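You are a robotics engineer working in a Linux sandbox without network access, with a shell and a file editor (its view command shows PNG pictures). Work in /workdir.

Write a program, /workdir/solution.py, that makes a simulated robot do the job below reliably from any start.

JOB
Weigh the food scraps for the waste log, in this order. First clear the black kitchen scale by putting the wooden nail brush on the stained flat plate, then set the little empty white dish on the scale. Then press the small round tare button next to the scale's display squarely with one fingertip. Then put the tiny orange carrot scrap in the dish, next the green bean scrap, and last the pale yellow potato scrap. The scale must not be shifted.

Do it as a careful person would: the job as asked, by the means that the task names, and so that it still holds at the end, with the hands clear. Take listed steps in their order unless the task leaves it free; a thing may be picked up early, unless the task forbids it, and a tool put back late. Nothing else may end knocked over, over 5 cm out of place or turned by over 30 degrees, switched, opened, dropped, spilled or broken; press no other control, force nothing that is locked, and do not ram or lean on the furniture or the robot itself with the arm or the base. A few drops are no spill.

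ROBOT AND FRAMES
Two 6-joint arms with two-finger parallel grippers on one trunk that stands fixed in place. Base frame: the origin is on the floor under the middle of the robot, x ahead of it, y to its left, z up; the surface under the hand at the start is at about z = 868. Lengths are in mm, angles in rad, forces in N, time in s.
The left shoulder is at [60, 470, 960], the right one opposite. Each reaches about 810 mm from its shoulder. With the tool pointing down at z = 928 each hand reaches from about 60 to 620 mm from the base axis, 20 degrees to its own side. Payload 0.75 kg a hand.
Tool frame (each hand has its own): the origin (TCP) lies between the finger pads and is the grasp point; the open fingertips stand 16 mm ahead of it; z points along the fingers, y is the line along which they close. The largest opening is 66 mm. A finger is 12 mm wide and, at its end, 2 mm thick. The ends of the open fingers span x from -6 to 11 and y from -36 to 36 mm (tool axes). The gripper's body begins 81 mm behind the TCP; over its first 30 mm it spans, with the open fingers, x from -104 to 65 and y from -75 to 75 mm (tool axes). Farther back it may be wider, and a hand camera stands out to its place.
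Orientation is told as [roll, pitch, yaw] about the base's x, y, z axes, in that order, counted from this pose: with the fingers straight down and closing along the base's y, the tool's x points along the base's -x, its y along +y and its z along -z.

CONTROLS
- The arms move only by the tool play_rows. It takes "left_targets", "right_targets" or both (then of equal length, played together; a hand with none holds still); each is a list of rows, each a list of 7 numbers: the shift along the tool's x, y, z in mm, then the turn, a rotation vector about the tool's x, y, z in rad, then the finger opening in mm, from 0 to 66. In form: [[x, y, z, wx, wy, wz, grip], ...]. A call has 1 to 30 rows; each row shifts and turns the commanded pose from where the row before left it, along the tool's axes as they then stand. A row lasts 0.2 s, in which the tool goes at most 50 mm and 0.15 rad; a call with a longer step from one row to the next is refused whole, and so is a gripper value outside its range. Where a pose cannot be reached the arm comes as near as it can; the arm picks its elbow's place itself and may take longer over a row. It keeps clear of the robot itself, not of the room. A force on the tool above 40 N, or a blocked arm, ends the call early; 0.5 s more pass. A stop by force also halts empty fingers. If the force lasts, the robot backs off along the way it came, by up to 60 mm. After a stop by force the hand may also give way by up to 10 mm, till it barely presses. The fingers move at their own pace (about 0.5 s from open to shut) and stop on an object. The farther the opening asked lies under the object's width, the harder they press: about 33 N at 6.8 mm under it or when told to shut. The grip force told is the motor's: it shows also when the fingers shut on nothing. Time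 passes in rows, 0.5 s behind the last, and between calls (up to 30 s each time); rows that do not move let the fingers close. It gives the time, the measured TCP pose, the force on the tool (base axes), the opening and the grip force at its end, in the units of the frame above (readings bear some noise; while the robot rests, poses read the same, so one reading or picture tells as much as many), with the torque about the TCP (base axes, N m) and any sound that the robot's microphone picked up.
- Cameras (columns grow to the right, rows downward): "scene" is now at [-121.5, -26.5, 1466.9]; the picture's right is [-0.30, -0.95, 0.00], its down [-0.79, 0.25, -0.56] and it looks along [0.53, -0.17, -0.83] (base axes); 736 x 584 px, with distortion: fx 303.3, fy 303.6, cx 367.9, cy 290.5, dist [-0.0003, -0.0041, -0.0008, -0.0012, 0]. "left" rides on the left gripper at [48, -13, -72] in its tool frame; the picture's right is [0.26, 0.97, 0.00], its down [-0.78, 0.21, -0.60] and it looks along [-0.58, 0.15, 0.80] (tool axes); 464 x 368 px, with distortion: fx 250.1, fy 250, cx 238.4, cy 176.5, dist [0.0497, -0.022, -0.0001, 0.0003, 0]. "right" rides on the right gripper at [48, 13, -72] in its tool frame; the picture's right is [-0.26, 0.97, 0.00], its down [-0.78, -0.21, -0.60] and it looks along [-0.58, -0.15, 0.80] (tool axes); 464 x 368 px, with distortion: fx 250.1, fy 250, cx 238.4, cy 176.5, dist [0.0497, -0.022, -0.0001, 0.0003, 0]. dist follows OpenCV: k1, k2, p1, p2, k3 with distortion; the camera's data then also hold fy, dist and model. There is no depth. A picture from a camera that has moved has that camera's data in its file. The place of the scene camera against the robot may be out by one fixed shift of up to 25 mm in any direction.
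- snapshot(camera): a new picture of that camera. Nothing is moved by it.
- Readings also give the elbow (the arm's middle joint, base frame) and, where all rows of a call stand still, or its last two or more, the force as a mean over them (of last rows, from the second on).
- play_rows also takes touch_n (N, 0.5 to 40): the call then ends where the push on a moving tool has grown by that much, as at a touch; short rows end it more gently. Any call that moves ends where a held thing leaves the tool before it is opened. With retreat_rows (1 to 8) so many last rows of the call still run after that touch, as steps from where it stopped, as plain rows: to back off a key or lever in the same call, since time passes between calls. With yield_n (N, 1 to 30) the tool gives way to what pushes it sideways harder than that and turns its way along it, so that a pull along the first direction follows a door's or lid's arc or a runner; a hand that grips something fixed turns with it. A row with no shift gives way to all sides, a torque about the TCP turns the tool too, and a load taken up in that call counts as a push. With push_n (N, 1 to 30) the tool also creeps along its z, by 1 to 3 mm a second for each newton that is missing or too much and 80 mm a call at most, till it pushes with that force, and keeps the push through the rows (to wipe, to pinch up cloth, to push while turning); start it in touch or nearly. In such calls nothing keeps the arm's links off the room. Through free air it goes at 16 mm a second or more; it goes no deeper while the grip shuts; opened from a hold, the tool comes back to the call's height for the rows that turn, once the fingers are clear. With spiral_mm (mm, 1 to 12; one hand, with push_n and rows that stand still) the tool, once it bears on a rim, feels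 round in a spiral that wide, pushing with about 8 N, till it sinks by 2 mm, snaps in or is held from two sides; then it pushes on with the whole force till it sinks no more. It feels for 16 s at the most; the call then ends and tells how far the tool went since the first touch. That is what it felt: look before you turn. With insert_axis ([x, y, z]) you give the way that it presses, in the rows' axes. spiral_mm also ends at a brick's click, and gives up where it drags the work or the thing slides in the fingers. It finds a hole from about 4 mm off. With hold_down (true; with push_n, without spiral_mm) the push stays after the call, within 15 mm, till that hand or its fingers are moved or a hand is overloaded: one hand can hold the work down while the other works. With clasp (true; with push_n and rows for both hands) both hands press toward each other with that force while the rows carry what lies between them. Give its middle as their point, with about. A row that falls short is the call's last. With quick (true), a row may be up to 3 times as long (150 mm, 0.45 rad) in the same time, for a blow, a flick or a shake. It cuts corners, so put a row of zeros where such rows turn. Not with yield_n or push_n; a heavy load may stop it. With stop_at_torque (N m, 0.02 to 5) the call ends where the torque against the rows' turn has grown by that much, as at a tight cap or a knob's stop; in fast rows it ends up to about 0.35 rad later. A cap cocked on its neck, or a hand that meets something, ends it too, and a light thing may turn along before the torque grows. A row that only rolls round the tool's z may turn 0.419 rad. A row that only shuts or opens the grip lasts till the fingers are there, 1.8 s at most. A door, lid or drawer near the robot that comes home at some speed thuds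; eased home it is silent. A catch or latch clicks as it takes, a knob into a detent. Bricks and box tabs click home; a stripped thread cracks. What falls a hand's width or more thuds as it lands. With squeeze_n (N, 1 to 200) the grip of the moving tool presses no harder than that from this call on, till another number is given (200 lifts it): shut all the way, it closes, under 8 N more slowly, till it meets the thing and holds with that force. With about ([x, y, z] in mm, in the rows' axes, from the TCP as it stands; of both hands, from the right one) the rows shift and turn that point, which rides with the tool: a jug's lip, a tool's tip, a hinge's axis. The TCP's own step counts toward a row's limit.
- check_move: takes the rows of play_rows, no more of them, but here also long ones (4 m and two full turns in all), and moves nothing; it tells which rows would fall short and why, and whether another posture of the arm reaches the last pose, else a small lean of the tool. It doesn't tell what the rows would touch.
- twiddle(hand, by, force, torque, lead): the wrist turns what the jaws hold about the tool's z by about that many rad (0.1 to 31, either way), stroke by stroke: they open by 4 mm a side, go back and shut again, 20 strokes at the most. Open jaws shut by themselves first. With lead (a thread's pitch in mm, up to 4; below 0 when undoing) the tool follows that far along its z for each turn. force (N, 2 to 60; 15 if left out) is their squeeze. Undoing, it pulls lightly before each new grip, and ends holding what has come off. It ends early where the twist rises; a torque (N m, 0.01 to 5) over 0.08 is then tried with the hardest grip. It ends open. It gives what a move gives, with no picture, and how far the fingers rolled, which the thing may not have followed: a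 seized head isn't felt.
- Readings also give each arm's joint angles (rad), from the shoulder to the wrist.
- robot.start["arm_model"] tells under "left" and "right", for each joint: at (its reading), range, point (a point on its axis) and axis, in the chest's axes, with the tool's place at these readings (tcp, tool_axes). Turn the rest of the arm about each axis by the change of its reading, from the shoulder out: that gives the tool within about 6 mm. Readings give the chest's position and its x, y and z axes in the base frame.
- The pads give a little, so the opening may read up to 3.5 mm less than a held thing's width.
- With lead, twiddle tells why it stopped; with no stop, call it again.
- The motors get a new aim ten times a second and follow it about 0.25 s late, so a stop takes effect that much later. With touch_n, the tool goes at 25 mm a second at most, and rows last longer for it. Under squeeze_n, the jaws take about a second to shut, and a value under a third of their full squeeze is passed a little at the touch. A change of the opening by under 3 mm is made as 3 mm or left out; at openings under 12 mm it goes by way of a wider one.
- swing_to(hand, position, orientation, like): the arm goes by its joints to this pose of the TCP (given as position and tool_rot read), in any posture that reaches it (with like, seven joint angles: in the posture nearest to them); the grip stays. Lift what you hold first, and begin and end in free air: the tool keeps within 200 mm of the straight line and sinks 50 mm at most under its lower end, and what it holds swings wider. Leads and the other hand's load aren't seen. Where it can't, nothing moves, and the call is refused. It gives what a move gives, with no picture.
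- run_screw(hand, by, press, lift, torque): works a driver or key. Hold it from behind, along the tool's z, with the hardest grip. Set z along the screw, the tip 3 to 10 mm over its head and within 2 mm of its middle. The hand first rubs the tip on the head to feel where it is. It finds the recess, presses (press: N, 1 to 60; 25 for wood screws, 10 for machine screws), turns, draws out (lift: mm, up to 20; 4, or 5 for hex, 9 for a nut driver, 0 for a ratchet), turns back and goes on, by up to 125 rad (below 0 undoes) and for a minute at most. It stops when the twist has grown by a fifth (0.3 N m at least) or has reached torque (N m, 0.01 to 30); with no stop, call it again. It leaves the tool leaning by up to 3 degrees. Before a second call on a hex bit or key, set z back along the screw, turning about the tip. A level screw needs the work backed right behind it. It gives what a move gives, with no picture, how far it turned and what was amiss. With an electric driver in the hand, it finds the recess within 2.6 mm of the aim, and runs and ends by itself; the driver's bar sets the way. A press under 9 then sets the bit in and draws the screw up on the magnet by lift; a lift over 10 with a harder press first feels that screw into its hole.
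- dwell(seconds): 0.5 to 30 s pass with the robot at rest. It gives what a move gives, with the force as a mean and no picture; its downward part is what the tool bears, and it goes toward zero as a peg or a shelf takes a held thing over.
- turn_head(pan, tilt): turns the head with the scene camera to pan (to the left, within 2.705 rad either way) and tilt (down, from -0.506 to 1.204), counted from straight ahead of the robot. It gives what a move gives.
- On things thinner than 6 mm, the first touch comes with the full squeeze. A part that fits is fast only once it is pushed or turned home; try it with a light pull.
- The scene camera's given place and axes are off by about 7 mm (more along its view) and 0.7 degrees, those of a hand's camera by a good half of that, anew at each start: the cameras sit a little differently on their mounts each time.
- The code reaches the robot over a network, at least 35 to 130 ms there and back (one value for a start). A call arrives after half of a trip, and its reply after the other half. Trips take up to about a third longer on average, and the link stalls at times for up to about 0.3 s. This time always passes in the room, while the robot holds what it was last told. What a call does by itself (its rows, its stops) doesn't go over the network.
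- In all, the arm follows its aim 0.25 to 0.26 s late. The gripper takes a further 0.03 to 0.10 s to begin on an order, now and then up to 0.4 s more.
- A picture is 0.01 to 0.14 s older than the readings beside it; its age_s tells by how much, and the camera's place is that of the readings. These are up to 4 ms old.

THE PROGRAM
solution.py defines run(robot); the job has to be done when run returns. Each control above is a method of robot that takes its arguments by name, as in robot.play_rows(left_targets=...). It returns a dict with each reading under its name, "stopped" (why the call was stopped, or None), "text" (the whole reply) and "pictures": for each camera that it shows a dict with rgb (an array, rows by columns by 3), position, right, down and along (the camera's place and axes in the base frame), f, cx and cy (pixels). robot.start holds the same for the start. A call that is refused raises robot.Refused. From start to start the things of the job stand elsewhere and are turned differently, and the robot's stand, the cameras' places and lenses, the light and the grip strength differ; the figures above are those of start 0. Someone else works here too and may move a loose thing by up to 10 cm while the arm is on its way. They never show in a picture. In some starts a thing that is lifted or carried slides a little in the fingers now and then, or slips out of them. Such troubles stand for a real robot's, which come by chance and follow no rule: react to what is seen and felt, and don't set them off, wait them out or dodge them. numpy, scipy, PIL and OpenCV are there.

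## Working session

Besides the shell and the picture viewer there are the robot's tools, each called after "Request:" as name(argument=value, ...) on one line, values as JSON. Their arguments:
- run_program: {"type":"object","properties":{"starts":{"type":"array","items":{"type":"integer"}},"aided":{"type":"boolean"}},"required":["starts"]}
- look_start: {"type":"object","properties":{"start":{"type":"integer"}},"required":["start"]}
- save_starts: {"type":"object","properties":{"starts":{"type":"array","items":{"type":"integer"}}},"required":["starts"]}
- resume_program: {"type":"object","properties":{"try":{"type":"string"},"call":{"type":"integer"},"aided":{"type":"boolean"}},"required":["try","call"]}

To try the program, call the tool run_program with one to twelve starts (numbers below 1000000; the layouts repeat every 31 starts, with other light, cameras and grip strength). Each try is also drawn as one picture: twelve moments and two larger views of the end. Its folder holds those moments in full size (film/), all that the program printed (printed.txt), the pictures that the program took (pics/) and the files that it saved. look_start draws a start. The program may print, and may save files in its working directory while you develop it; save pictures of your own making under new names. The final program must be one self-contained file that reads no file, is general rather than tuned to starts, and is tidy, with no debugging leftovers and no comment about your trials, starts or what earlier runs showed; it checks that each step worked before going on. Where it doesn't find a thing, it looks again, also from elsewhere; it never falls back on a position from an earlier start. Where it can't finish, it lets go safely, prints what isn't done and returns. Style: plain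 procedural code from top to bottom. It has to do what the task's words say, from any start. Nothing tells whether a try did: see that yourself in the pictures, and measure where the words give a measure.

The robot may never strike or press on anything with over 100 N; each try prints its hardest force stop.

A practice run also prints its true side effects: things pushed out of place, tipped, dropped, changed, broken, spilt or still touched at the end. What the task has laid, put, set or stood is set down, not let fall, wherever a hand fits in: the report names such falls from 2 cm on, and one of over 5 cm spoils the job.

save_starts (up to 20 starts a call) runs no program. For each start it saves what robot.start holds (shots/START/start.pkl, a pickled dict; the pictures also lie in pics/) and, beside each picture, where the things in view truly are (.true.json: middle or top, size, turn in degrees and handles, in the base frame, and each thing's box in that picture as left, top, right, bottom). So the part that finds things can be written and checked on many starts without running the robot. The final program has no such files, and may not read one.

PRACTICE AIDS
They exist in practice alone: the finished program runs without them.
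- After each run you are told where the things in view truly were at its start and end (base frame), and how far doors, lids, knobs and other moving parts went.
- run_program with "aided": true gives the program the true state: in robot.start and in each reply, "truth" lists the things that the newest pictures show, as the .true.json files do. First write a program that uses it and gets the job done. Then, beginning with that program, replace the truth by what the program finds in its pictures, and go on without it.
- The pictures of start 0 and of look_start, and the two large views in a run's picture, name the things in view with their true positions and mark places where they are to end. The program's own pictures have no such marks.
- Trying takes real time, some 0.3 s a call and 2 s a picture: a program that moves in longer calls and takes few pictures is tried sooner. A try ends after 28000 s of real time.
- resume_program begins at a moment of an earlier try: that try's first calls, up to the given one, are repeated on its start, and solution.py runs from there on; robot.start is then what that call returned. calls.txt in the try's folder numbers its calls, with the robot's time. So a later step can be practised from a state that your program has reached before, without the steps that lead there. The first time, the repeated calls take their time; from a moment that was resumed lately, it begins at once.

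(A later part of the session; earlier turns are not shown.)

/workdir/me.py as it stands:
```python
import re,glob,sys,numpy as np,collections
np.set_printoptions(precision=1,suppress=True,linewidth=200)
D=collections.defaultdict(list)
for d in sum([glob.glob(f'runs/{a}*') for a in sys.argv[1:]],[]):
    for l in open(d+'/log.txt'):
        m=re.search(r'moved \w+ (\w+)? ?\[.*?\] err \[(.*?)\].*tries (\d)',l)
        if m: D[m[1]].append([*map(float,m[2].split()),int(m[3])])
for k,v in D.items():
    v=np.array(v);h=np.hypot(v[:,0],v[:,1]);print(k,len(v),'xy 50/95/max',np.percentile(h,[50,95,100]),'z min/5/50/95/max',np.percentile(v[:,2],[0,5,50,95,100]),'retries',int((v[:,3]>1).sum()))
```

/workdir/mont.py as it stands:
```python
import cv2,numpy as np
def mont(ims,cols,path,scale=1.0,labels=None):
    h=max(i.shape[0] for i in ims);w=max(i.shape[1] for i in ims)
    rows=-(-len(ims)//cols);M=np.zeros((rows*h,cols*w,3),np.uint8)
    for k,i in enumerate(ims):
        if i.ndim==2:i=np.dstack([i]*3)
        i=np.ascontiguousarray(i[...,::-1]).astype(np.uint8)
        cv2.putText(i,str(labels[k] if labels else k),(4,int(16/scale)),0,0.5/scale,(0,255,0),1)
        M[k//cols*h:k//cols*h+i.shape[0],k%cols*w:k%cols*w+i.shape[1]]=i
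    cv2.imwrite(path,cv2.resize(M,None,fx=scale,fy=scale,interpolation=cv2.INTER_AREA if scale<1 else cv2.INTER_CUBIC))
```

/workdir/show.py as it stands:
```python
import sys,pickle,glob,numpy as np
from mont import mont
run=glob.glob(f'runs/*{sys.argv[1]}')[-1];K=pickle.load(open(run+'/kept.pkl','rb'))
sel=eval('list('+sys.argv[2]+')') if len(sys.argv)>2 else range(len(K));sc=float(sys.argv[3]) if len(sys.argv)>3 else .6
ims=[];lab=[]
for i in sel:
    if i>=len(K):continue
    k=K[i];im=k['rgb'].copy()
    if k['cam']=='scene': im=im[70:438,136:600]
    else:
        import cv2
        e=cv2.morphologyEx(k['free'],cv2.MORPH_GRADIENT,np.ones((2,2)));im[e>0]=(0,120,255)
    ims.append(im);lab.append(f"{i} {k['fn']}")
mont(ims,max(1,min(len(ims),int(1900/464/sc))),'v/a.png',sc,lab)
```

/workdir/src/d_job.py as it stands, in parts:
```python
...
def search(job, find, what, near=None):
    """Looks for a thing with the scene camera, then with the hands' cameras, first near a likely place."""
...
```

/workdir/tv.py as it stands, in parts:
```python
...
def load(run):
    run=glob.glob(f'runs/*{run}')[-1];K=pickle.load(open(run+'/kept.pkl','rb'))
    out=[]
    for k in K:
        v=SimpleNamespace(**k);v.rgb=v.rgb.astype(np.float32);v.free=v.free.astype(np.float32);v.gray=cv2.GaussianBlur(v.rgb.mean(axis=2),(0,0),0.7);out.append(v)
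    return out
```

Request:
run_program(starts=[1,0,7,26], aided=true)

```text
start 1: the program ran to its end; ended at 406 s after 305 calls; force stops 0; side effects: none; picture: runs/013_start1/film.png
truly, at the start (base frame, mm): nail brush middle [371.0, -10.0, 903.0], turned -76.0 degrees; used plate middle [600.0, -25.0, 878.0], turned -90.0 degrees; tablet dish middle [412.0, 202.0, 883.0], turned -105.0 degrees; kitchen scale pan top [371.0, -10.0, 886.0], turned -76.0 degrees; kitchen scale tare button middle [284.0, -88.0, 887.0], slid to -0.0 (shut 0.0, open 2.0); carrot scrap middle [515.0, -175.0, 871.0], turned 65.0 degrees; bean scrap middle [327.0, -230.0, 871.0], turned 87.0 degrees; potato scrap middle [479.0, -245.0, 871.0], turned -125.0 degrees; kitchen scale middle [354.0, -14.0, 877.0], turned -76.0 degrees; dial middle [340.0, -305.0, 916.0], turned to 0.0 degrees (shut 0.0, open 355.0); kitchen timer middle [340.0, -305.0, 885.0], turned -90.0 degrees; top bench drawer unit drawer middle [518.0, 100.0, 744.0], slid to 0.0 (shut 0.0, open 475.0)
truly, at the end (base frame, mm): nail brush middle [597.0, -20.0, 891.0], turned -138.0 degrees; used plate middle [600.0, -25.0, 878.0], turned -90.0 degrees; tablet dish middle [356.0, -4.0, 901.0], turned -128.0 degrees; kitchen scale pan top [372.0, -10.0, 886.0], turned -76.0 degrees; kitchen scale tare button middle [284.0, -88.0, 887.0], slid to -0.0 (shut 0.0, open 2.0); carrot scrap middle [366.0, 13.0, 897.0], turned 59.0 degrees; bean scrap middle [348.0, -18.0, 897.0], turned 54.0 degrees; potato scrap middle [358.0, -2.0, 897.0], turned -100.0 degrees; kitchen scale middle [354.0, -14.0, 877.0], turned -76.0 degrees; dial middle [340.0, -305.0, 916.0], turned to 0.0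 degrees (shut 0.0, open 355.0); kitchen timer middle [340.0, -305.0, 885.0], turned -90.0 degrees
truly, parts that move: kitchen scale tare button slides from 0 (shut) to 2 (open) mm: -0 at the start, -0 to 2 on the way, -0 at the end; dial turns from 0 (shut) to 355 (open) degrees: 0 at the start, 0 to 0 on the way, 0 at the end; top bench drawer unit drawer slides from 0 (shut) to 475 (open) mm: 0 at the start, 0 to 0 on the way, 0 at the end; second bench drawer unit drawer slides from 0 (shut) to 475 (open) mm: 0 at the start, 0 to 0 on the way, 0 at the end; red stop button slides from 0 (shut) to 4 (open) mm: -0 at the start, -0 to -0 on the way, -0 at the end; green wash button slides from 0 (shut) to 4 (open) mm: -0 at the start, -0 to -0 on the way, -0 at the end; left bench cupboard door turns from 0 (shut) to 108 (open) degrees: 0 at the start, 0 to 0 on the way, 0 at the end
Done: the brush is on the plate, the scale is tared and the three scraps are in the dish.

start 0: the program ran to its end; ended at 384 s after 277 calls; force stops 0; side effects: none; picture: runs/013_start0/film.png
truly, at the start (base frame, mm): nail brush middle [342.0, -137.0, 903.0], turned -86.0 degrees; used plate middle [640.0, -128.0, 878.0], turned 53.0 degrees; tablet dish middle [407.0, 52.0, 883.0], turned -166.0 degrees; kitchen scale pan top [342.0, -137.0, 886.0], turned -86.0 degrees; kitchen scale tare button middle [242.0, -199.0, 887.0], slid to -0.0 (shut 0.0, open 2.0); carrot scrap middle [324.0, -388.0, 871.0], turned 53.0 degrees; bean scrap middle [388.0, -303.0, 871.0], turned 76.0 degrees; potato scrap middle [405.0, -484.0, 871.0], turned 180.0 degrees; kitchen scale middle [324.0, -138.0, 877.0], turned -86.0 degrees; dial middle [290.0,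 -454.0, 916.0], turned to 0.0 degrees (shut 0.0, open 355.0); kitchen timer middle [290.0, -454.0, 885.0], turned -90.0 degrees
truly, at the end (base frame, mm): nail brush middle [632.0, -133.0, 891.0], turned -152.0 degrees; used plate middle [640.0, -128.0, 878.0], turned 53.0 degrees; tablet dish middle [351.0, -122.0, 901.0], turned 180.0 degrees; kitchen scale pan top [342.0, -137.0, 886.0], turned -86.0 degrees; kitchen scale tare button middle [242.0, -199.0, 887.0], slid to -0.0 (shut 0.0, open 2.0); bean scrap middle [373.0, -100.0, 897.0], turned 77.0 degrees; kitchen scale middle [324.0, -138.0, 877.0], turned -86.0 degrees; dial middle [290.0, -454.0, 916.0], turned to 0.0 degrees (shut 0.0, open 355.0); kitchen timer middle [290.0, -454.0, 885.0], turned -90.0 degrees
truly, parts that move: kitchen scale tare button slides from 0 (shut) to 2 (open) mm: -0 at the start, -0 to 2.1 on the way, -0 at the end; dial turns from 0 (shut) to 355 (open) degrees: 0 at the start, 0 to 0 on the way, 0 at the end; top bench drawer unit drawer slides from 0 (shut) to 475 (open) mm: 0 at the start, 0 to 0 on the way, 0 at the end; second bench drawer unit drawer slides from 0 (shut) to 475 (open) mm: 0 at the start, 0 to 0 on the way, 0 at the end; red stop button slides from 0 (shut) to 4 (open) mm: -0 at the start, -0 to -0 on the way, -0 at the end; green wash button slides from 0 (shut) to 4 (open) mm: -0 at the start, -0 to -0 on the way, -0 at the end; left bench cupboard door turns from 0 (shut) to 108 (open) degrees: 0 at the start, 0 to 0 on the way, 0 at the end; right bench cupboard door turns from 0 (shut) to 108 (open) degrees: 0 at the start, 0 to 0 on the way, 0 at the end
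Done: the brush is on the plate, the scale is tared and the three scraps are in the dish.

start 7: the program ran to its end; ended at 354 s after 259 calls; force stops 0; side effects: none; picture: runs/013_start7/film.png
truly, at the start (base frame, mm): nail brush middle [398.0, -182.0, 903.0], turned -93.0 degrees; used plate middle [644.0, -120.0, 878.0], turned -168.0 degrees; tablet dish middle [396.0, 121.0, 883.0], turned 25.0 degrees; kitchen scale pan top [398.0, -182.0, 886.0], turned -93.0 degrees; kitchen scale tare button middle [292.0, -232.0, 887.0], slid to -0.0 (shut 0.0, open 2.0); carrot scrap middle [399.0, -346.0, 871.0], turned -143.0 degrees; bean scrap middle [494.0, -379.0, 871.0], turned -128.0 degrees; potato scrap middle [496.0, -506.0, 871.0], turned 162.0 degrees; kitchen scale middle [380.0, -181.0, 877.0], turned -93.0 degrees; dial middle [340.0, -439.0, 916.0], turned to 0.0 degrees (shut 0.0, open 355.0); kitchen timer middle [340.0, -439.0, 885.0], turned -90.0 degrees
truly, at the end (base frame, mm): nail brush middle [652.0, -123.0, 891.0], turned -149.0 degrees; used plate middle [644.0, -120.0, 878.0], turned -167.0 degrees; tablet dish middle [402.0, -180.0, 901.0], turned 5.0 degrees; kitchen scale pan top [398.0, -182.0, 886.0], turned -93.0 degrees; kitchen scale tare button middle [292.0, -232.0, 887.0], slid to -0.0 (shut 0.0, open 2.0); carrot scrap middle [384.0, -194.0, 897.0], turned -147.0 degrees; bean scrap middle [418.0, -168.0, 897.0], turned -73.0 degrees; potato scrap middle [389.0, -164.0, 897.0], turned -126.0 degrees; kitchen scale middle [380.0, -181.0, 877.0], turned -93.0 degrees; dial middle [340.0, -439.0, 916.0], turned to 0.0 degrees (shut 0.0, open 355.0); kitchen timer middle [340.0, -439.0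, 885.0], turned -90.0 degrees
truly, parts that move: kitchen scale tare button slides from 0 (shut) to 2 (open) mm: -0 at the start, -0 to 2.1 on the way, -0 at the end; dial turns from 0 (shut) to 355 (open) degrees: 0 at the start, 0 to 0 on the way, 0 at the end; top bench drawer unit drawer slides from 0 (shut) to 475 (open) mm: 0 at the start, 0 to 0 on the way, 0 at the end; second bench drawer unit drawer slides from 0 (shut) to 475 (open) mm: 0 at the start, 0 to 0 on the way, 0 at the end; red stop button slides from 0 (shut) to 4 (open) mm: -0 at the start, -0 to -0 on the way, -0 at the end; green wash button slides from 0 (shut) to 4 (open) mm: -0 at the start, -0 to -0 on the way, -0 at the end; left bench cupboard door turns from 0 (shut) to 108 (open) degrees: 0 at the start, 0 to 0 on the way, 0 at the end; right bench cupboard door turns from 0 (shut) to 108 (open) degrees: 0 at the start, 0 to 0 on the way, 0 at the end
Done: the brush is on the plate, the scale is tared and the three scraps are in the dish.

start 26: the program ran to its end; ended at 386 s after 240 calls; force stops 0; side effects: none; picture: runs/013_start26/film.png
truly, at the start (base frame, mm): nail brush middle [398.0, 209.0, 903.0], turned -90.0 degrees; used plate middle [632.0, 244.0, 878.0], turned -94.0 degrees; tablet dish middle [398.0, 389.0, 883.0], turned -13.0 degrees; kitchen scale pan top [398.0, 209.0, 886.0], turned -90.0 degrees; kitchen scale tare button middle [294.0, 154.0, 887.0], slid to -0.0 (shut 0.0, open 2.0); carrot scrap middle [378.0, 101.0, 871.0], turned 131.0 degrees; bean scrap middle [447.0, -83.0, 871.0], turned 39.0 degrees; potato scrap middle [454.0, -26.0, 871.0], turned 154.0 degrees; kitchen scale middle [380.0, 209.0, 877.0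], turned -90.0 degrees; dial middle [340.0, -71.0, 916.0], turned to 0.0 degrees (shut 0.0, open 355.0); kitchen timer middle [340.0, -71.0, 885.0], turned -90.0 degrees; top bench drawer unit drawer middle [518.0, 350.0, 744.0], slid to 0.0 (shut 0.0, open 475.0)
truly, at the end (base frame, mm): nail brush middle [636.0, 248.0, 891.0], turned -23.0 degrees; used plate middle [632.0, 244.0, 878.0], turned -94.0 degrees; tablet dish middle [396.0, 207.0, 901.0], turned -35.0 degrees; kitchen scale pan top [398.0, 209.0, 886.0], turned -90.0 degrees; kitchen scale tare button middle [294.0, 154.0, 887.0], slid to -0.0 (shut 0.0, open 2.0); carrot scrap middle [369.0, 234.0, 897.0], turned -55.0 degrees; bean scrap middle [447.0, -83.0, 871.0], turned 39.0 degrees; kitchen scale middle [380.0, 209.0, 877.0], turned -90.0 degrees
truly, parts that move: kitchen scale tare button slides from 0 (shut) to 2 (open) mm: -0 at the start, -0 to 2 on the way, -0 at the end; dial turns from 0 (shut) to 355 (open) degrees: 0 at the start, 0 to 0 on the way, 0 at the end; top bench drawer unit drawer slides from 0 (shut) to 475 (open) mm: 0 at the start, 0 to 0 on the way, 0 at the end; second bench drawer unit drawer slides from 0 (shut) to 475 (open) mm: 0 at the start, 0 to 0 on the way, 0 at the end; red stop button slides from 0 (shut) to 4 (open) mm: -0 at the start, -0 to -0 on the way, -0 at the end; green wash button slides from 0 (shut) to 4 (open) mm: -0 at the start, -0 to -0 on the way, -0 at the end; belt switch turns from 0 (shut) to 50 (open) degrees: 0 at the start, 0 to 0 on the way, 0 at the end; main switch turns from 0 (shut) to 90 (open) degrees: 0 at the start, 0 to 0 on the way, 0 at the end
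Stopped: the bean scrap does not get into the dish. Not done: bean scrap in the dish, potato scrap in the dish, last check.
```

```bash
cd /workdir && python3 me.py 013; echo; grep '^0' runs/013_start26/log.txt | cut -c3-200 | awk '/scraps carrot/,0' | head -40; echo; grep '^0' runs/013_start0/log.txt | cut -c3-200 | awk '/scraps carrot/,0' | grep -v "scrap seen\|z fix\|dish e"; tail -1 runs/013_start0/log.txt
```

```text
park 55 xy 50/95/max [2.  3.6 4.3] z min/5/50/95/max [-4.8 -3.6 -1.8  0.5  1. ] retries 0
travel 96 xy 50/95/max [1.4 3.6 4.5] z min/5/50/95/max [-7.  -5.7 -0.3  3.2  4.4] retries 1
take_brush 9 xy 50/95/max [0.9 1.5 1.6] z min/5/50/95/max [-2.7 -2.3 -0.8  1.   1.1] retries 0
rise 67 xy 50/95/max [1.1 2.4 3. ] z min/5/50/95/max [-11.1  -5.2  -1.2   3.7   6.9] retries 0
carry 18 xy 50/95/max [1.5 4.5 4.6] z min/5/50/95/max [-10.8  -7.5  -1.8   1.    2.1] retries 0
set_down 7 xy 50/95/max [1.5 2.1 2.2] z min/5/50/95/max [-6.8 -6.3 -2.1 -0.3  0.3] retries 0
let_go 14 xy 50/95/max [1.  2.1 2.5] z min/5/50/95/max [-9.4 -9.3 -2.6  2.   3.3] retries 0
take_dish 8 xy 50/95/max [1.6 2.9 3.1] z min/5/50/95/max [-4.8 -4.7 -1.9  0.4  0.4] retries 0
press_button 12 xy 50/95/max [0.7 2.3 2.3] z min/5/50/95/max [-2.4 -2.3 -0.9  0.3  0.6] retries 0
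take_scrap 20 xy 50/95/max [1.1 2.2 2.2] z min/5/50/95/max [-6.1 -5.5 -0.8  1.3  2.2] retries 0
put_scrap 10 xy 50/95/max [0.9 1.8 1.8] z min/5/50/95/max [-4.1 -3.9 -0.9  1.   1.4] retries 0

#110 157s scraps carrot [('carrot', 'e[ 8.8 -0.4]', 0.46), ('bean', 'e[ 9.4 -2.1]', 0.29), ('potato', 'e[ 9.7 -2. ]', 0.28)] 
#110 157s scrap plan left [-93.2 125.5   0.    0. ] reach 60.09 131.03 room 11.61 10.19 
#114 167s scrap seen 32 (e[ 0.7 -5.2] (17.49 11.41) 25.89 0.69) 
#116 169s scrap seen 13 (e[ 0.1 -5.9] (18.02 11.42) 25.35 0.68) 
#126 177s touch left at 887.9 in 892.00 870.00 steps [ 0.9  2.3  2.   0.4  2.   0.3  0.1 -0. ] trail 9.04 push 14.00 6.40 
#126 177s z fix -3.85 0.95 
#128 178s scrap seen 0 (e[-0.5 -4.5] (17.63 11.01) 24.53 0.66) 
#128 178s off -1.40 -1.23 
#129 180s pinch 13.40 
#130 180s carry z 932.00 
#133 187s dish under ([-0.  -1.8] 0.41 0.49) 
#143 197s play left 1 [385.8 220.1 911.6] [0. 0. 0.] [-3.1, 2.2, -1.6] 0.00 stopped in row 1 (left hand): the held thing left the tool; the commanded pose is now the measured one 
#144 198s release at [ 1.   0.5 -1.2] 0.00 
#149 205s in dish [('carrot', array([-29.2,  24.4]), 26, 0.67)] 
#151 208s dish e[ 1.  -1.5] 886.00 off pan 3.53 
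#152 208s scraps bean [('carrot', 'e[7.7 0.3]', 0.5), ('bean', 'e[ 9.6 -2.5]', 0.29), ('potato', 'e[ 9.9 -2.2]', 0.29)] 
#152 208s scrap plan left [ -84.3 -155.5   42.    20. ] reach 3.76 163.30 room 7.54 12.13 
#157 220s scrap seen 32 None 
#162 231s dish e[ 1.  -1.4] 886.00 off pan 3.49 
#163 231s scraps bean [('carrot', 'e[7.7 0.3]', 0.5), ('bean', 'e[ 9.6 -2.5]', 0.29), ('potato', 'e[ 9.7 -2. ]', 0.29)] 
#163 231s scrap plan left [ -84.3 -155.5   42.    20. ] reach 3.76 163.29 room 7.54 12.13 
#168 242s scrap seen 32 None 
#173 253s dish e[ 1.  -1.5] 886.00 off pan 3.53 
#174 253s scraps bean [('carrot', 'e[7.7 0.3]', 0.49), ('bean', 'e[ 9.6 -2.5]', 0.29), ('potato', 'e[ 9.7 -2. ]', 0.29)] 
#174 253s scrap plan left [ -84.3 -155.5   42.    20. ] reach 3.76 163.29 room 7.54 12.13 
#179 264s scrap seen 32 None 
#184 275s dish e[ 1.  -1.5] 886.00 off pan 3.54 
#185 275s scraps bean [('carrot', 'e[7.7 0.3]', 0.5), ('potato', 'e[ 9.6 -2.3]', 0.29), ('bean', 'e[ 9.6 -2.5]', 0.29)] 
#185 275s scrap plan left [ -84.3 -155.5   42.    20. ] reach 3.76 163.33 room 7.54 12.13 
#190 286s scrap seen 32 None 
#195 297s dish e[ 1.  -1.5] 886.00 off pan 3.55 
#196 297s scraps bean [('carrot', 'e[7.7 0.3]', 0.5), ('bean', 'e[ 9.6 -2.5]', 0.29), ('potato', 'e[ 9.7 -2. ]', 0.28)] 
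#196 297s scrap plan left [ -84.3 -155.5   42.    20. ] reach 3.76 163.26 room 7.54 12.13 
#201 308s scrap seen 32 None 
#206 319s dish e[ 1.  -1.4] 886.00 off pan 3.49 
#207 319s scraps bean [('carrot', 'e[7.7 0.3]', 0.5), ('bean', 'e[ 9.6 -2.5]', 0.29), ('potato', 'e[ 9.7 -2. ]', 0.29)] 
#207 319s scrap plan left [ -84.3 -155.5   42.    20. ] reach 3.76 163.30 room 7.54 12.13 
#212 330s scrap seen 32 None 
#217 341s dish e[ 1.  -1.5] 886.00 off pan 3.51 
#218 341s scraps bean [('carrot', 'e[7.7 0.3]', 0.5), ('potato', 'e[ 9.9 -2.2]', 0.29), ('bean', 'e[ 9.4 -2.1]', 0.29)] 

#147 220s scraps carrot [('carrot', 'e[-0.3  1.8]', 0.47), ('potato', 'e[-1.6  3.1]', 0.28), ('bean', 'e[-0.  -0.1]', 0.27)] 
#147 220s scrap plan right [48.6 48.2  0.   0. ] reach 259.91 106.43 room 14.93 10.17 
#162 237s touch right at 886.3 in 892.00 870.00 steps [1.2 1.1 1.8 1.1 1.9 1.7 1.2 0.1] trail 6.04 push 16.10 7.60 
#164 238s off -0.42 -0.57 
#165 240s pinch 10.20 
#166 240s carry z 932.00 
#169 248s dish under ([-0.1 -2. ] 0.31 -0.49) 
#180 258s touch right at 909.7 in 919.00 880.00 steps [0.8 1.4 1.1 1.5 1.3 0.8 0.8 0.1] trail 7.67 push 15.90 5.80 
#181 259s release at [ 0.9  2.7 -0.2] 10.20 
#186 266s in dish [('carrot', array([-14.7, -10.3]), 25, 0.64)] 
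#189 270s scraps bean [('carrot', 'e[ 3.5 -0.7]', 0.46), ('potato', 'e[-1.1  2.5]', 0.29), ('bean', 'e[-0.  -0.1]', 0.27)] 
#189 270s scrap plan right [72.8 75.3  0.  20. ] reach 177.90 140.20 room 44.55 12.13 
#206 291s touch right at 884.1 in 892.00 870.00 steps [1.  1.1 2.  1.2 1.7 1.7 0.8 0.1] trail 7.17 push 15.10 5.40 
#208 292s off -0.62 0.76 
#209 294s pinch 8.70 
#210 294s carry z 932.00 
#213 300s dish under ([ 1.3 -3.5] 0.28 -1.33) 
#215 304s play right 1 [ 365.  -107.1  919.1] [0. 0. 0.] [1.7, 1.4, 0.9] 0.00 stopped in row 1 (right hand): the held thing left the tool; the commanded pose is now the measured one 
#216 305s release at [0.6 0.4 7.1] 0.00 
#221 313s in dish [('carrot', array([-11.3, -13.4]), 25, 0.64), ('bean', array([19.2, 16.8]), 80, 0.38)] 
#224 317s scraps potato [('carrot', 'e[ 3.5 -0.7]', 0.46), ('bean', 'e[ 3.5 -1.6]', 0.32), ('potato', 'e[-1.4  2.8]', 0.29)] 
#224 317s scrap plan right [ -1.2 165.4   0.    0. ] reach 200.87 86.74 room 20.00 5.00 
#242 336s touch right at 883.8 in 892.00 870.00 steps [0.3 1.3 1.1 2.  1.6 0.9 0.1 0.1] trail 7.18 push 17.50 5.60 
#244 337s off -0.89 -0.83 
#245 340s pinch 9.00 
#246 340s carry z 932.00 
#249 348s dish under None 
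#261 359s touch right at 910.0 in 919.00 880.00 steps [ 2.4  0.9  2.1  0.9  2.   0.9  0.1 -0. ] trail 11.37 push 16.00 6.20 
#262 360s release at [-1.3  0.1  0.2] 9.30 
#267 367s in dish [('carrot', array([-12. , -13.4]), 25, 0.64), ('potato', array([10.9, -8.5]), 43, 0.41)] 
#270 372s plate e[-0.3 -5.8] brush e[ 3.  -3.8] apart 5.57 
#273 378s in dish [('carrot', array([-11.6, -13.9]), 25, 0.64), ('potato', array([11.4, -9. ]), 43, 0.41)] 
#276 383s scraps bean [('carrot', 'e[ 4.  -0.5]', 0.46), ('potato', 'e[ 3.7 -1.2]', 0.3), ('bean', 'e[ 3.7 -2. ]', 0.3)] 
1 #277 383s END None tilt None z None 
```

```bash
cd /workdir && python3 - <<'E'
import pickle,numpy as np,cv2
from mont import mont
ims=[];lab=[]
for run,sel in (('013_start26',lambda k:k['fn']=='take_scrap' and k['n']==157 or k['n'] in(133,144)),('013_start0',lambda k:k['fn']=='seen_in_dish' and k['n'] in (221,267) or k['n'] in (213,216,249))):
    for i,k in enumerate(pickle.load(open(f'runs/{run}/kept.pkl','rb'))):
        if k['cam']!='scene' and sel(k):
            im=k['rgb'].copy();e=cv2.morphologyEx(k['free'],cv2.MORPH_GRADIENT,np.ones((2,2)));im[e>0]=(0,120,255)
            ims.append(im);lab.append(f"{run[4:]} {i} #{k['n']} {k['fn']}")
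mont(ims,4,'v/a.png',1.0,lab)
E
```

```text
(no output)
```

View /workdir/v/a.png

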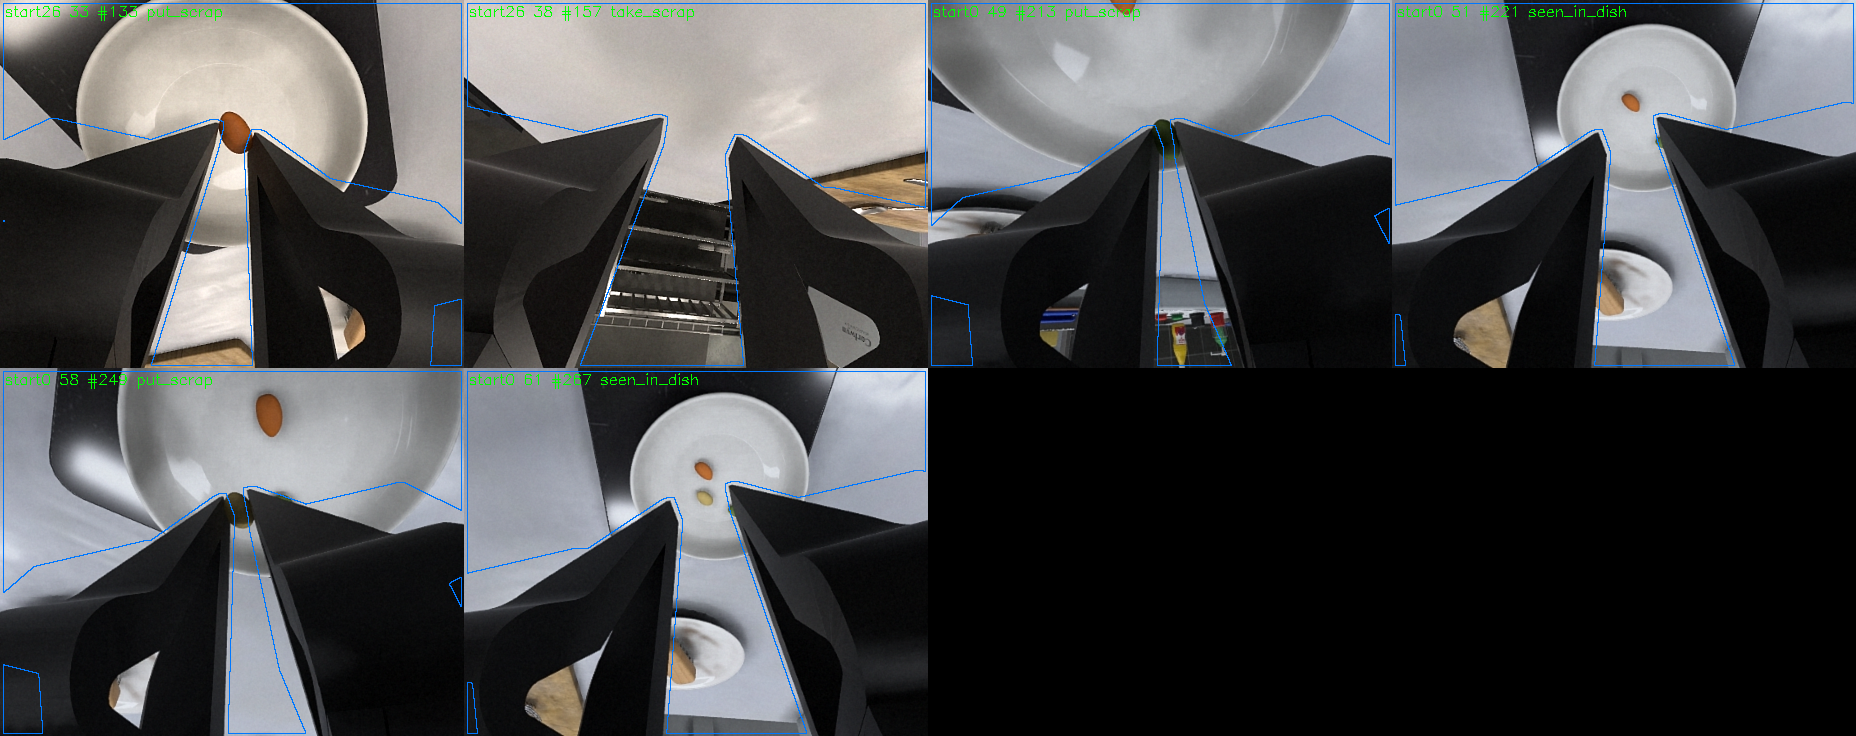

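```bash
cd /workdir && for d in runs/013*; do grep -B1 "moved \w* \(carry\|rise\|set_down\)" $d/log.txt | grep -v '^--' | python3 -c "
import sys,re
L=sys.stdin.read().split('\n')
for a,b in zip(L,L[1:]):
    m=re.search(r'err \[(.*?)\]',b)
    if m and abs(float(m[1].split()[2]))>5.5: print('$d'[9:],re.sub(r' +',' ',a)[2:110],'|',re.sub(r' +',' ',b.split('moved')[1])[:70])
"; done; grep -h "dish set\|dish carried\|dish grip\|brush grip" runs/013*/log.txt | cut -c3-100
```

```text
start0 #28 55s play right 26 [ 630.2 -135.6 935.3] [-2.2 0.8 -3.9] [-27.2, -15.0, -4.7] 35.00  |  right carry [ 621.6 -135.3 940.5] err [-0.5 -0.6 -6.9] [-0.8 0.7 0.2]
start0 #85 151s play left 9 [372.7 107.1 952.1] [ -0.7 3.5 -22.3] [0.4, -1.4, -12.0] 7.40  |  left rise [346.6 97.6 943.4] err [-0.5 0.8 -8. ] [1.1 0.6 0. ] tries 
start0 #87 157s play left 18 [333.2 -62.4 935.3] [ 3.7 5. -8.3] [-3.9, 10.4, 0.0] 7.40  |  left carry [307.8 -72.9 943.4] err [ 3.2 3.3 -10.8] [1.3 0.1 0.4] tri
start26 #204 312s play left 4 [ 442.3 -54.5 1054.1] [ 0.3 -3.2 -26.3] [0.5, -2.0, -7.9] 28.10  |  left rise [ 454.7 -79.1 1018. ] err [-0.4 0.3 6.9] [-0. -0.6 -0.3] tr
start26 #238 380s play left 4 [ 441.5 -55.9 1052.7] [ 0.3 -3.5 -24.9] [-1.0, -2.0, -9.0] 28.10  |  left rise [ 453.1 -80.9 1018. ] err [0.4 0.3 6.9] [-0.2 -0.5 -0.2] tr
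start7 #41 79s play right 6 [ 646.2 -121.2 903.8] [0.6 1.4 0.8] [-0.4, -0.8, 4.8] 34.90  |  right set_down [ 651.4 -114.6 915.2] err [ 1.2 0.3 -6.8] [-0. 0.4 -0.
start7 #51 90s play right 5 [ 616.2 -138.7 1011. ] [-1.5 -0.3 -2.6] [-22.2, -13.2, -6.5] 66.10  |  right rise [ 621.5 -133.7 1018. ] err [-1. 0.2 -5.8] [-0.2 0.8 -0.1] 
start7 #65 115s play right 9 [365.6 69.8 968.4] [ -0.6 -3.1 -35.3] [2.7, 3.0, -11.2] 7.60  |  right rise [371.7 72.8 942.4] err [ -0.9 -0.6 -11.1] [-1.2 0.6 0. ] t
#25 46s brush grip 35.00 [-0.8  1.2 -2.5] 
#84 149s dish grip 7.40 [-2.7  0.7 -0.1] 
#89 157s dish carried [356.0, -122.0, 920.0] tilt 2 z [902.0, 938.0] 
#114 176s dish set [357.0, -129.0, 904.0] tilt 6 z [882.0, 927.0] 
#33 73s brush grip 35.10 [0.2 1.8 0.2] 
#67 119s dish grip 7.20 [1.3 1.9 0.7] 
#71 126s dish carried [365.0, -12.0, 929.0] tilt 6 z [908.0, 951.0] 
#84 137s dish set [364.0, -12.0, 905.0] tilt 7 z [882.0, 927.0] 
#27 54s brush grip 35.00 [-0.6 -1.5 -0.4] 
#59 96s dish grip 7.90 [ 1.   1.5 -0.8] 
#63 103s dish carried [397.0, 210.0, 931.0] tilt 6 z [910.0, 953.0] 
#78 114s dish set [396.0, 210.0, 906.0] tilt 8 z [882.0, 929.0] 
#36 69s brush grip 34.90 [-1.6 -0.  -3.8] 
#64 113s dish grip 7.60 [-2.6 -2.6  0. ] 
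#69 123s dish carried [401.0, -183.0, 928.0] tilt 7 z [902.0, 954.0] 
#87 138s dish set [403.0, -183.0, 910.0] tilt 15 z [872.0, 947.0] 
```

```bash
cd /workdir && for d in runs/012* runs/013*; do echo $d; grep -h -A60 "dish grip" $d/log.txt | grep '^0' | grep -m4 "dish set\|dish carried\|touch\|dish grip" | cut -c3-150;  grep -h "dish plan" $d/log.txt | head -1 | cut -c3-; done; grep "pic.*dish" runs/013_start7/log.txt | awk '{printf "%s:%s:%s ", $2,$5,$7}'
```

```text
runs/012_start1
#60 93s dish grip 7.40 [ 3.4  1.6 -1.4] 
#64 101s dish carried [365.0, -9.0, 925.0] tilt 2 z [908.0, 942.0] 
#76 112s touch left at 917.8 in 926.12 887.12 steps [0.6 1.1 1.4 1.5 1.3 0.2 0.1 0.2] trail 11.33 push 9.80 6.40 
#78 113s dish set [362.0, -11.0, 904.0] tilt 5 z [882.0, 926.0] 
#50 78s dish plan left -36.68 153.71 
runs/012_start2
#58 89s dish grip 7.20 [-0.1  0.6 -0.6] 
#62 96s dish carried [385.0, -44.0, 934.0] tilt 5 z [912.0, 957.0] 
#77 109s touch left at 912.6 in 925.90 886.90 steps [ 2.5  0.4  1.2  2.3  1.7  0.4  0.1 -0. ] trail 10.37 push 7.70 2.80 
#79 110s dish set [387.0, -41.0, 905.0] tilt 6 z [881.0, 929.0] 
#47 73s dish plan left -37.90 114.66 
runs/012_start5
#58 89s dish grip 8.00 [2.  3.  0.1] 
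#62 97s dish carried [336.0, 25.0, 931.0] tilt 6 z [907.0, 954.0] 
#76 109s touch left at 913.7 in 924.12 885.12 steps [ 1.4  1.5  2.2  1.5  1.6  0.2 -0.   0.3] trail 9.22 push 8.60 5.00 
#78 110s dish set [336.0, 26.0, 906.0] tilt 9 z [878.0, 934.0] 
#47 72s dish plan left -25.31 196.26 
runs/012_start8
#59 95s dish grip 8.00 [ 1.7 -2.3  2.4] 
#63 102s dish carried [368.0, 45.0, 929.0] tilt 3 z [909.0, 949.0] 
#82 120s touch left at 911.2 in 924.83 885.83 steps [0.4 0.9 1.  1.3 0.8 0.2 0.2 0.1] trail 15.72 push 12.80 8.20 
#84 120s dish set [368.0, 44.0, 901.0] tilt 0 z [886.0, 916.0] 
#45 75s dish plan left -27.16 198.81 
runs/013_start0
#84 149s dish grip 7.40 [-2.7  0.7 -0.1] 
#89 157s dish carried [356.0, -122.0, 920.0] tilt 2 z [902.0, 938.0] 
#112 175s touch left at 913.3 in 925.40 886.40 steps [ 0.3  0.2  0.1  0.9 -0.   0.6 -0.  -0.1] trail 6.89 push 10.50 3.70 
#114 176s dish set [357.0, -129.0, 904.0] tilt 6 z [882.0, 927.0] 
#45 73s dish plan left -48.68 62.69 
runs/013_start1
#67 119s dish grip 7.20 [1.3 1.9 0.7] 
#71 126s dish carried [365.0, -12.0, 929.0] tilt 6 z [908.0, 951.0] 
#82 136s touch left at 915.4 in 924.15 885.15 steps [2.3 1.6 0.7 2.1 1.9 0.5 0.2 0.2] trail 9.48 push 8.50 5.60 
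#84 137s dish set [364.0, -12.0, 905.0] tilt 7 z [882.0, 927.0] 
#56 102s dish plan left -36.54 154.08 
runs/013_start26
#59 96s dish grip 7.90 [ 1.   1.5 -0.8] 
#63 103s dish carried [397.0, 210.0, 931.0] tilt 6 z [910.0, 953.0] 
#76 114s touch left at 915.7 in 925.65 886.65 steps [1.1 1.9 1.5 1.6 0.7 0.2 0.3 0.3] trail 8.62 push 11.50 6.70 
#78 114s dish set [396.0, 210.0, 906.0] tilt 8 z [882.0, 929.0] 
#48 79s dish plan left -13.70 285.60 
runs/013_start7
#64 113s dish grip 7.60 [-2.6 -2.6  0. ] 
#69 123s dish carried [401.0, -183.0, 928.0] tilt 7 z [902.0, 954.0] 
#85 137s touch right at 913.2 in 924.39 885.39 steps [ 1.1  0.5  0.3  0.2  1.4  0.8 -0.3 -0.4] trail 10.93 push 15.70 9.40 
#87 138s dish set [403.0, -183.0, 910.0] tilt 15 z [872.0, 947.0] 
#56 96s dish plan right 60.82 55.69 
#59:19:take_dish #61:20:take_dish #63:21:take_dish #68:22:put_dish #69:23:put_dish #87:24:put_dish #169:39:seen_in_dish #209:48:seen_in_dish #251:57:seen_in_dish #257:61:seen_in_dish 
```

```bash
cd /workdir && python3 show.py 013_start7 "range(19,25)" 0.68; grep -n "#6[4-9] \|#[78][0-9] " runs/013_start7/log.txt | grep play | cut -c1-110 | awk '{$1="";$3="";print}'
```

```text
 #64  play right 3 [365.9 70.1 903.8] [ 0. -2.8 -4.6] [-4.7, -8.1, 2.1] 7.60
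 #65  play right 9 [365.6 69.8 968.4] [ -0.6 -3.1 -35.3] [2.7, 3.0, -11.2] 7.60
 #66  play right 4 [364.8 68.1 979.2] [ -0.6 -2.4 -36.1] [0.9, 1.3, -10.8] 7.60
 #67  play right 29 [ 350.4 -227.4 949.1] [ 0.2 0.3 -9.4] [11.3, 9.2, -3.9] 7.60
 #70  play right 4 [ 350. -228.2 926.6] [ 0.7 -0.5 0.9] [0.1, 1.8, 5.7] 7.60
 #71  play right 1 [ 350. -228.2 925.1] [ 0.8 -0.5 1.9] [0.9, 0.0, 5.6] 7.60
 #72  play right 1 [ 350. -228.2 923.6] [ 0.7 -0.8 2.9] [-0.4, 0.5, 4.9] 7.60
 #73  play right 1 [ 350. -228.2 922.1] [ 1.2 -0.4 2.7] [-0.2, 1.3, 6.0] 7.60
 #74  play right 1 [ 350. -228.2 920.6] [ 1.3 -0.7 2.1] [2.2, -1.1, 5.0] 7.60
 #75  play right 1 [ 350. -228.2 919.1] [ 1. -1. 2.4] [0.2, 1.0, 6.0] 7.60
 #76  play right 1 [ 350. -228.2 917.6] [ 0.8 -1.1 3.6] [-0.4, 0.3, 5.1] 7.60
 #77  play right 1 [ 350. -228.2 916.1] [ 1.2 -0.6 2.5] [0.2, -1.2, 5.6] 7.60
 #78  play right 1 [ 350. -228.2 914.6] [ 0.7 -0.9 2.9] [2.0, -0.6, 6.1] 7.60
 #79  play right 1 [ 350. -228.2 913.1] [1.3 0. 3.9] [-0.5, -1.3, 7.4] 7.60
 #80  play right 1 [ 350. -228.2 911.6] [1.4 0.2 5.1] [0.9, -1.2, 9.4] 7.60
 #81  play right 1 [ 350. -228.2 910.1] [1.5 0.1 6.4] [-0.2, 0.0, 9.5] 7.60
 #82  play right 1 [ 350. -228.2 908.6] [2. 0.4 6.5] [0.4, -2.1, 9.4] 7.40
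 #83  play right 1 [ 350. -228.2 907.1] [2.7 1.3 7.2] [0.1, -2.5, 11.9] 4.30
 #84  play right 1 [ 350. -228.2 905.6] [2.9 1.6 9. ] [0.6, -2.0, 11.5] 4.30
 #85  play right 1 [ 350. -228.2 904.1] [ 3.5 2.3 10.9] [-0.3, 0.2, 15.7] 4.10
 #86  play right 1 [ 350. -228.2 914. ] [3. 1.8 1.6] [2.8, 2.0, 0.0] 4.10
 #88  play right 3 [ 350. -228.2 914. ] [0.7 0.8 0.3] [0.1, -0.1, 1.1] 22.10
 #89  play right 9 [ 332.7 -242.5 974.2] [ -2.1 -1.4 -10. ] [0.4, 3.3, -9.0] 22.10
```

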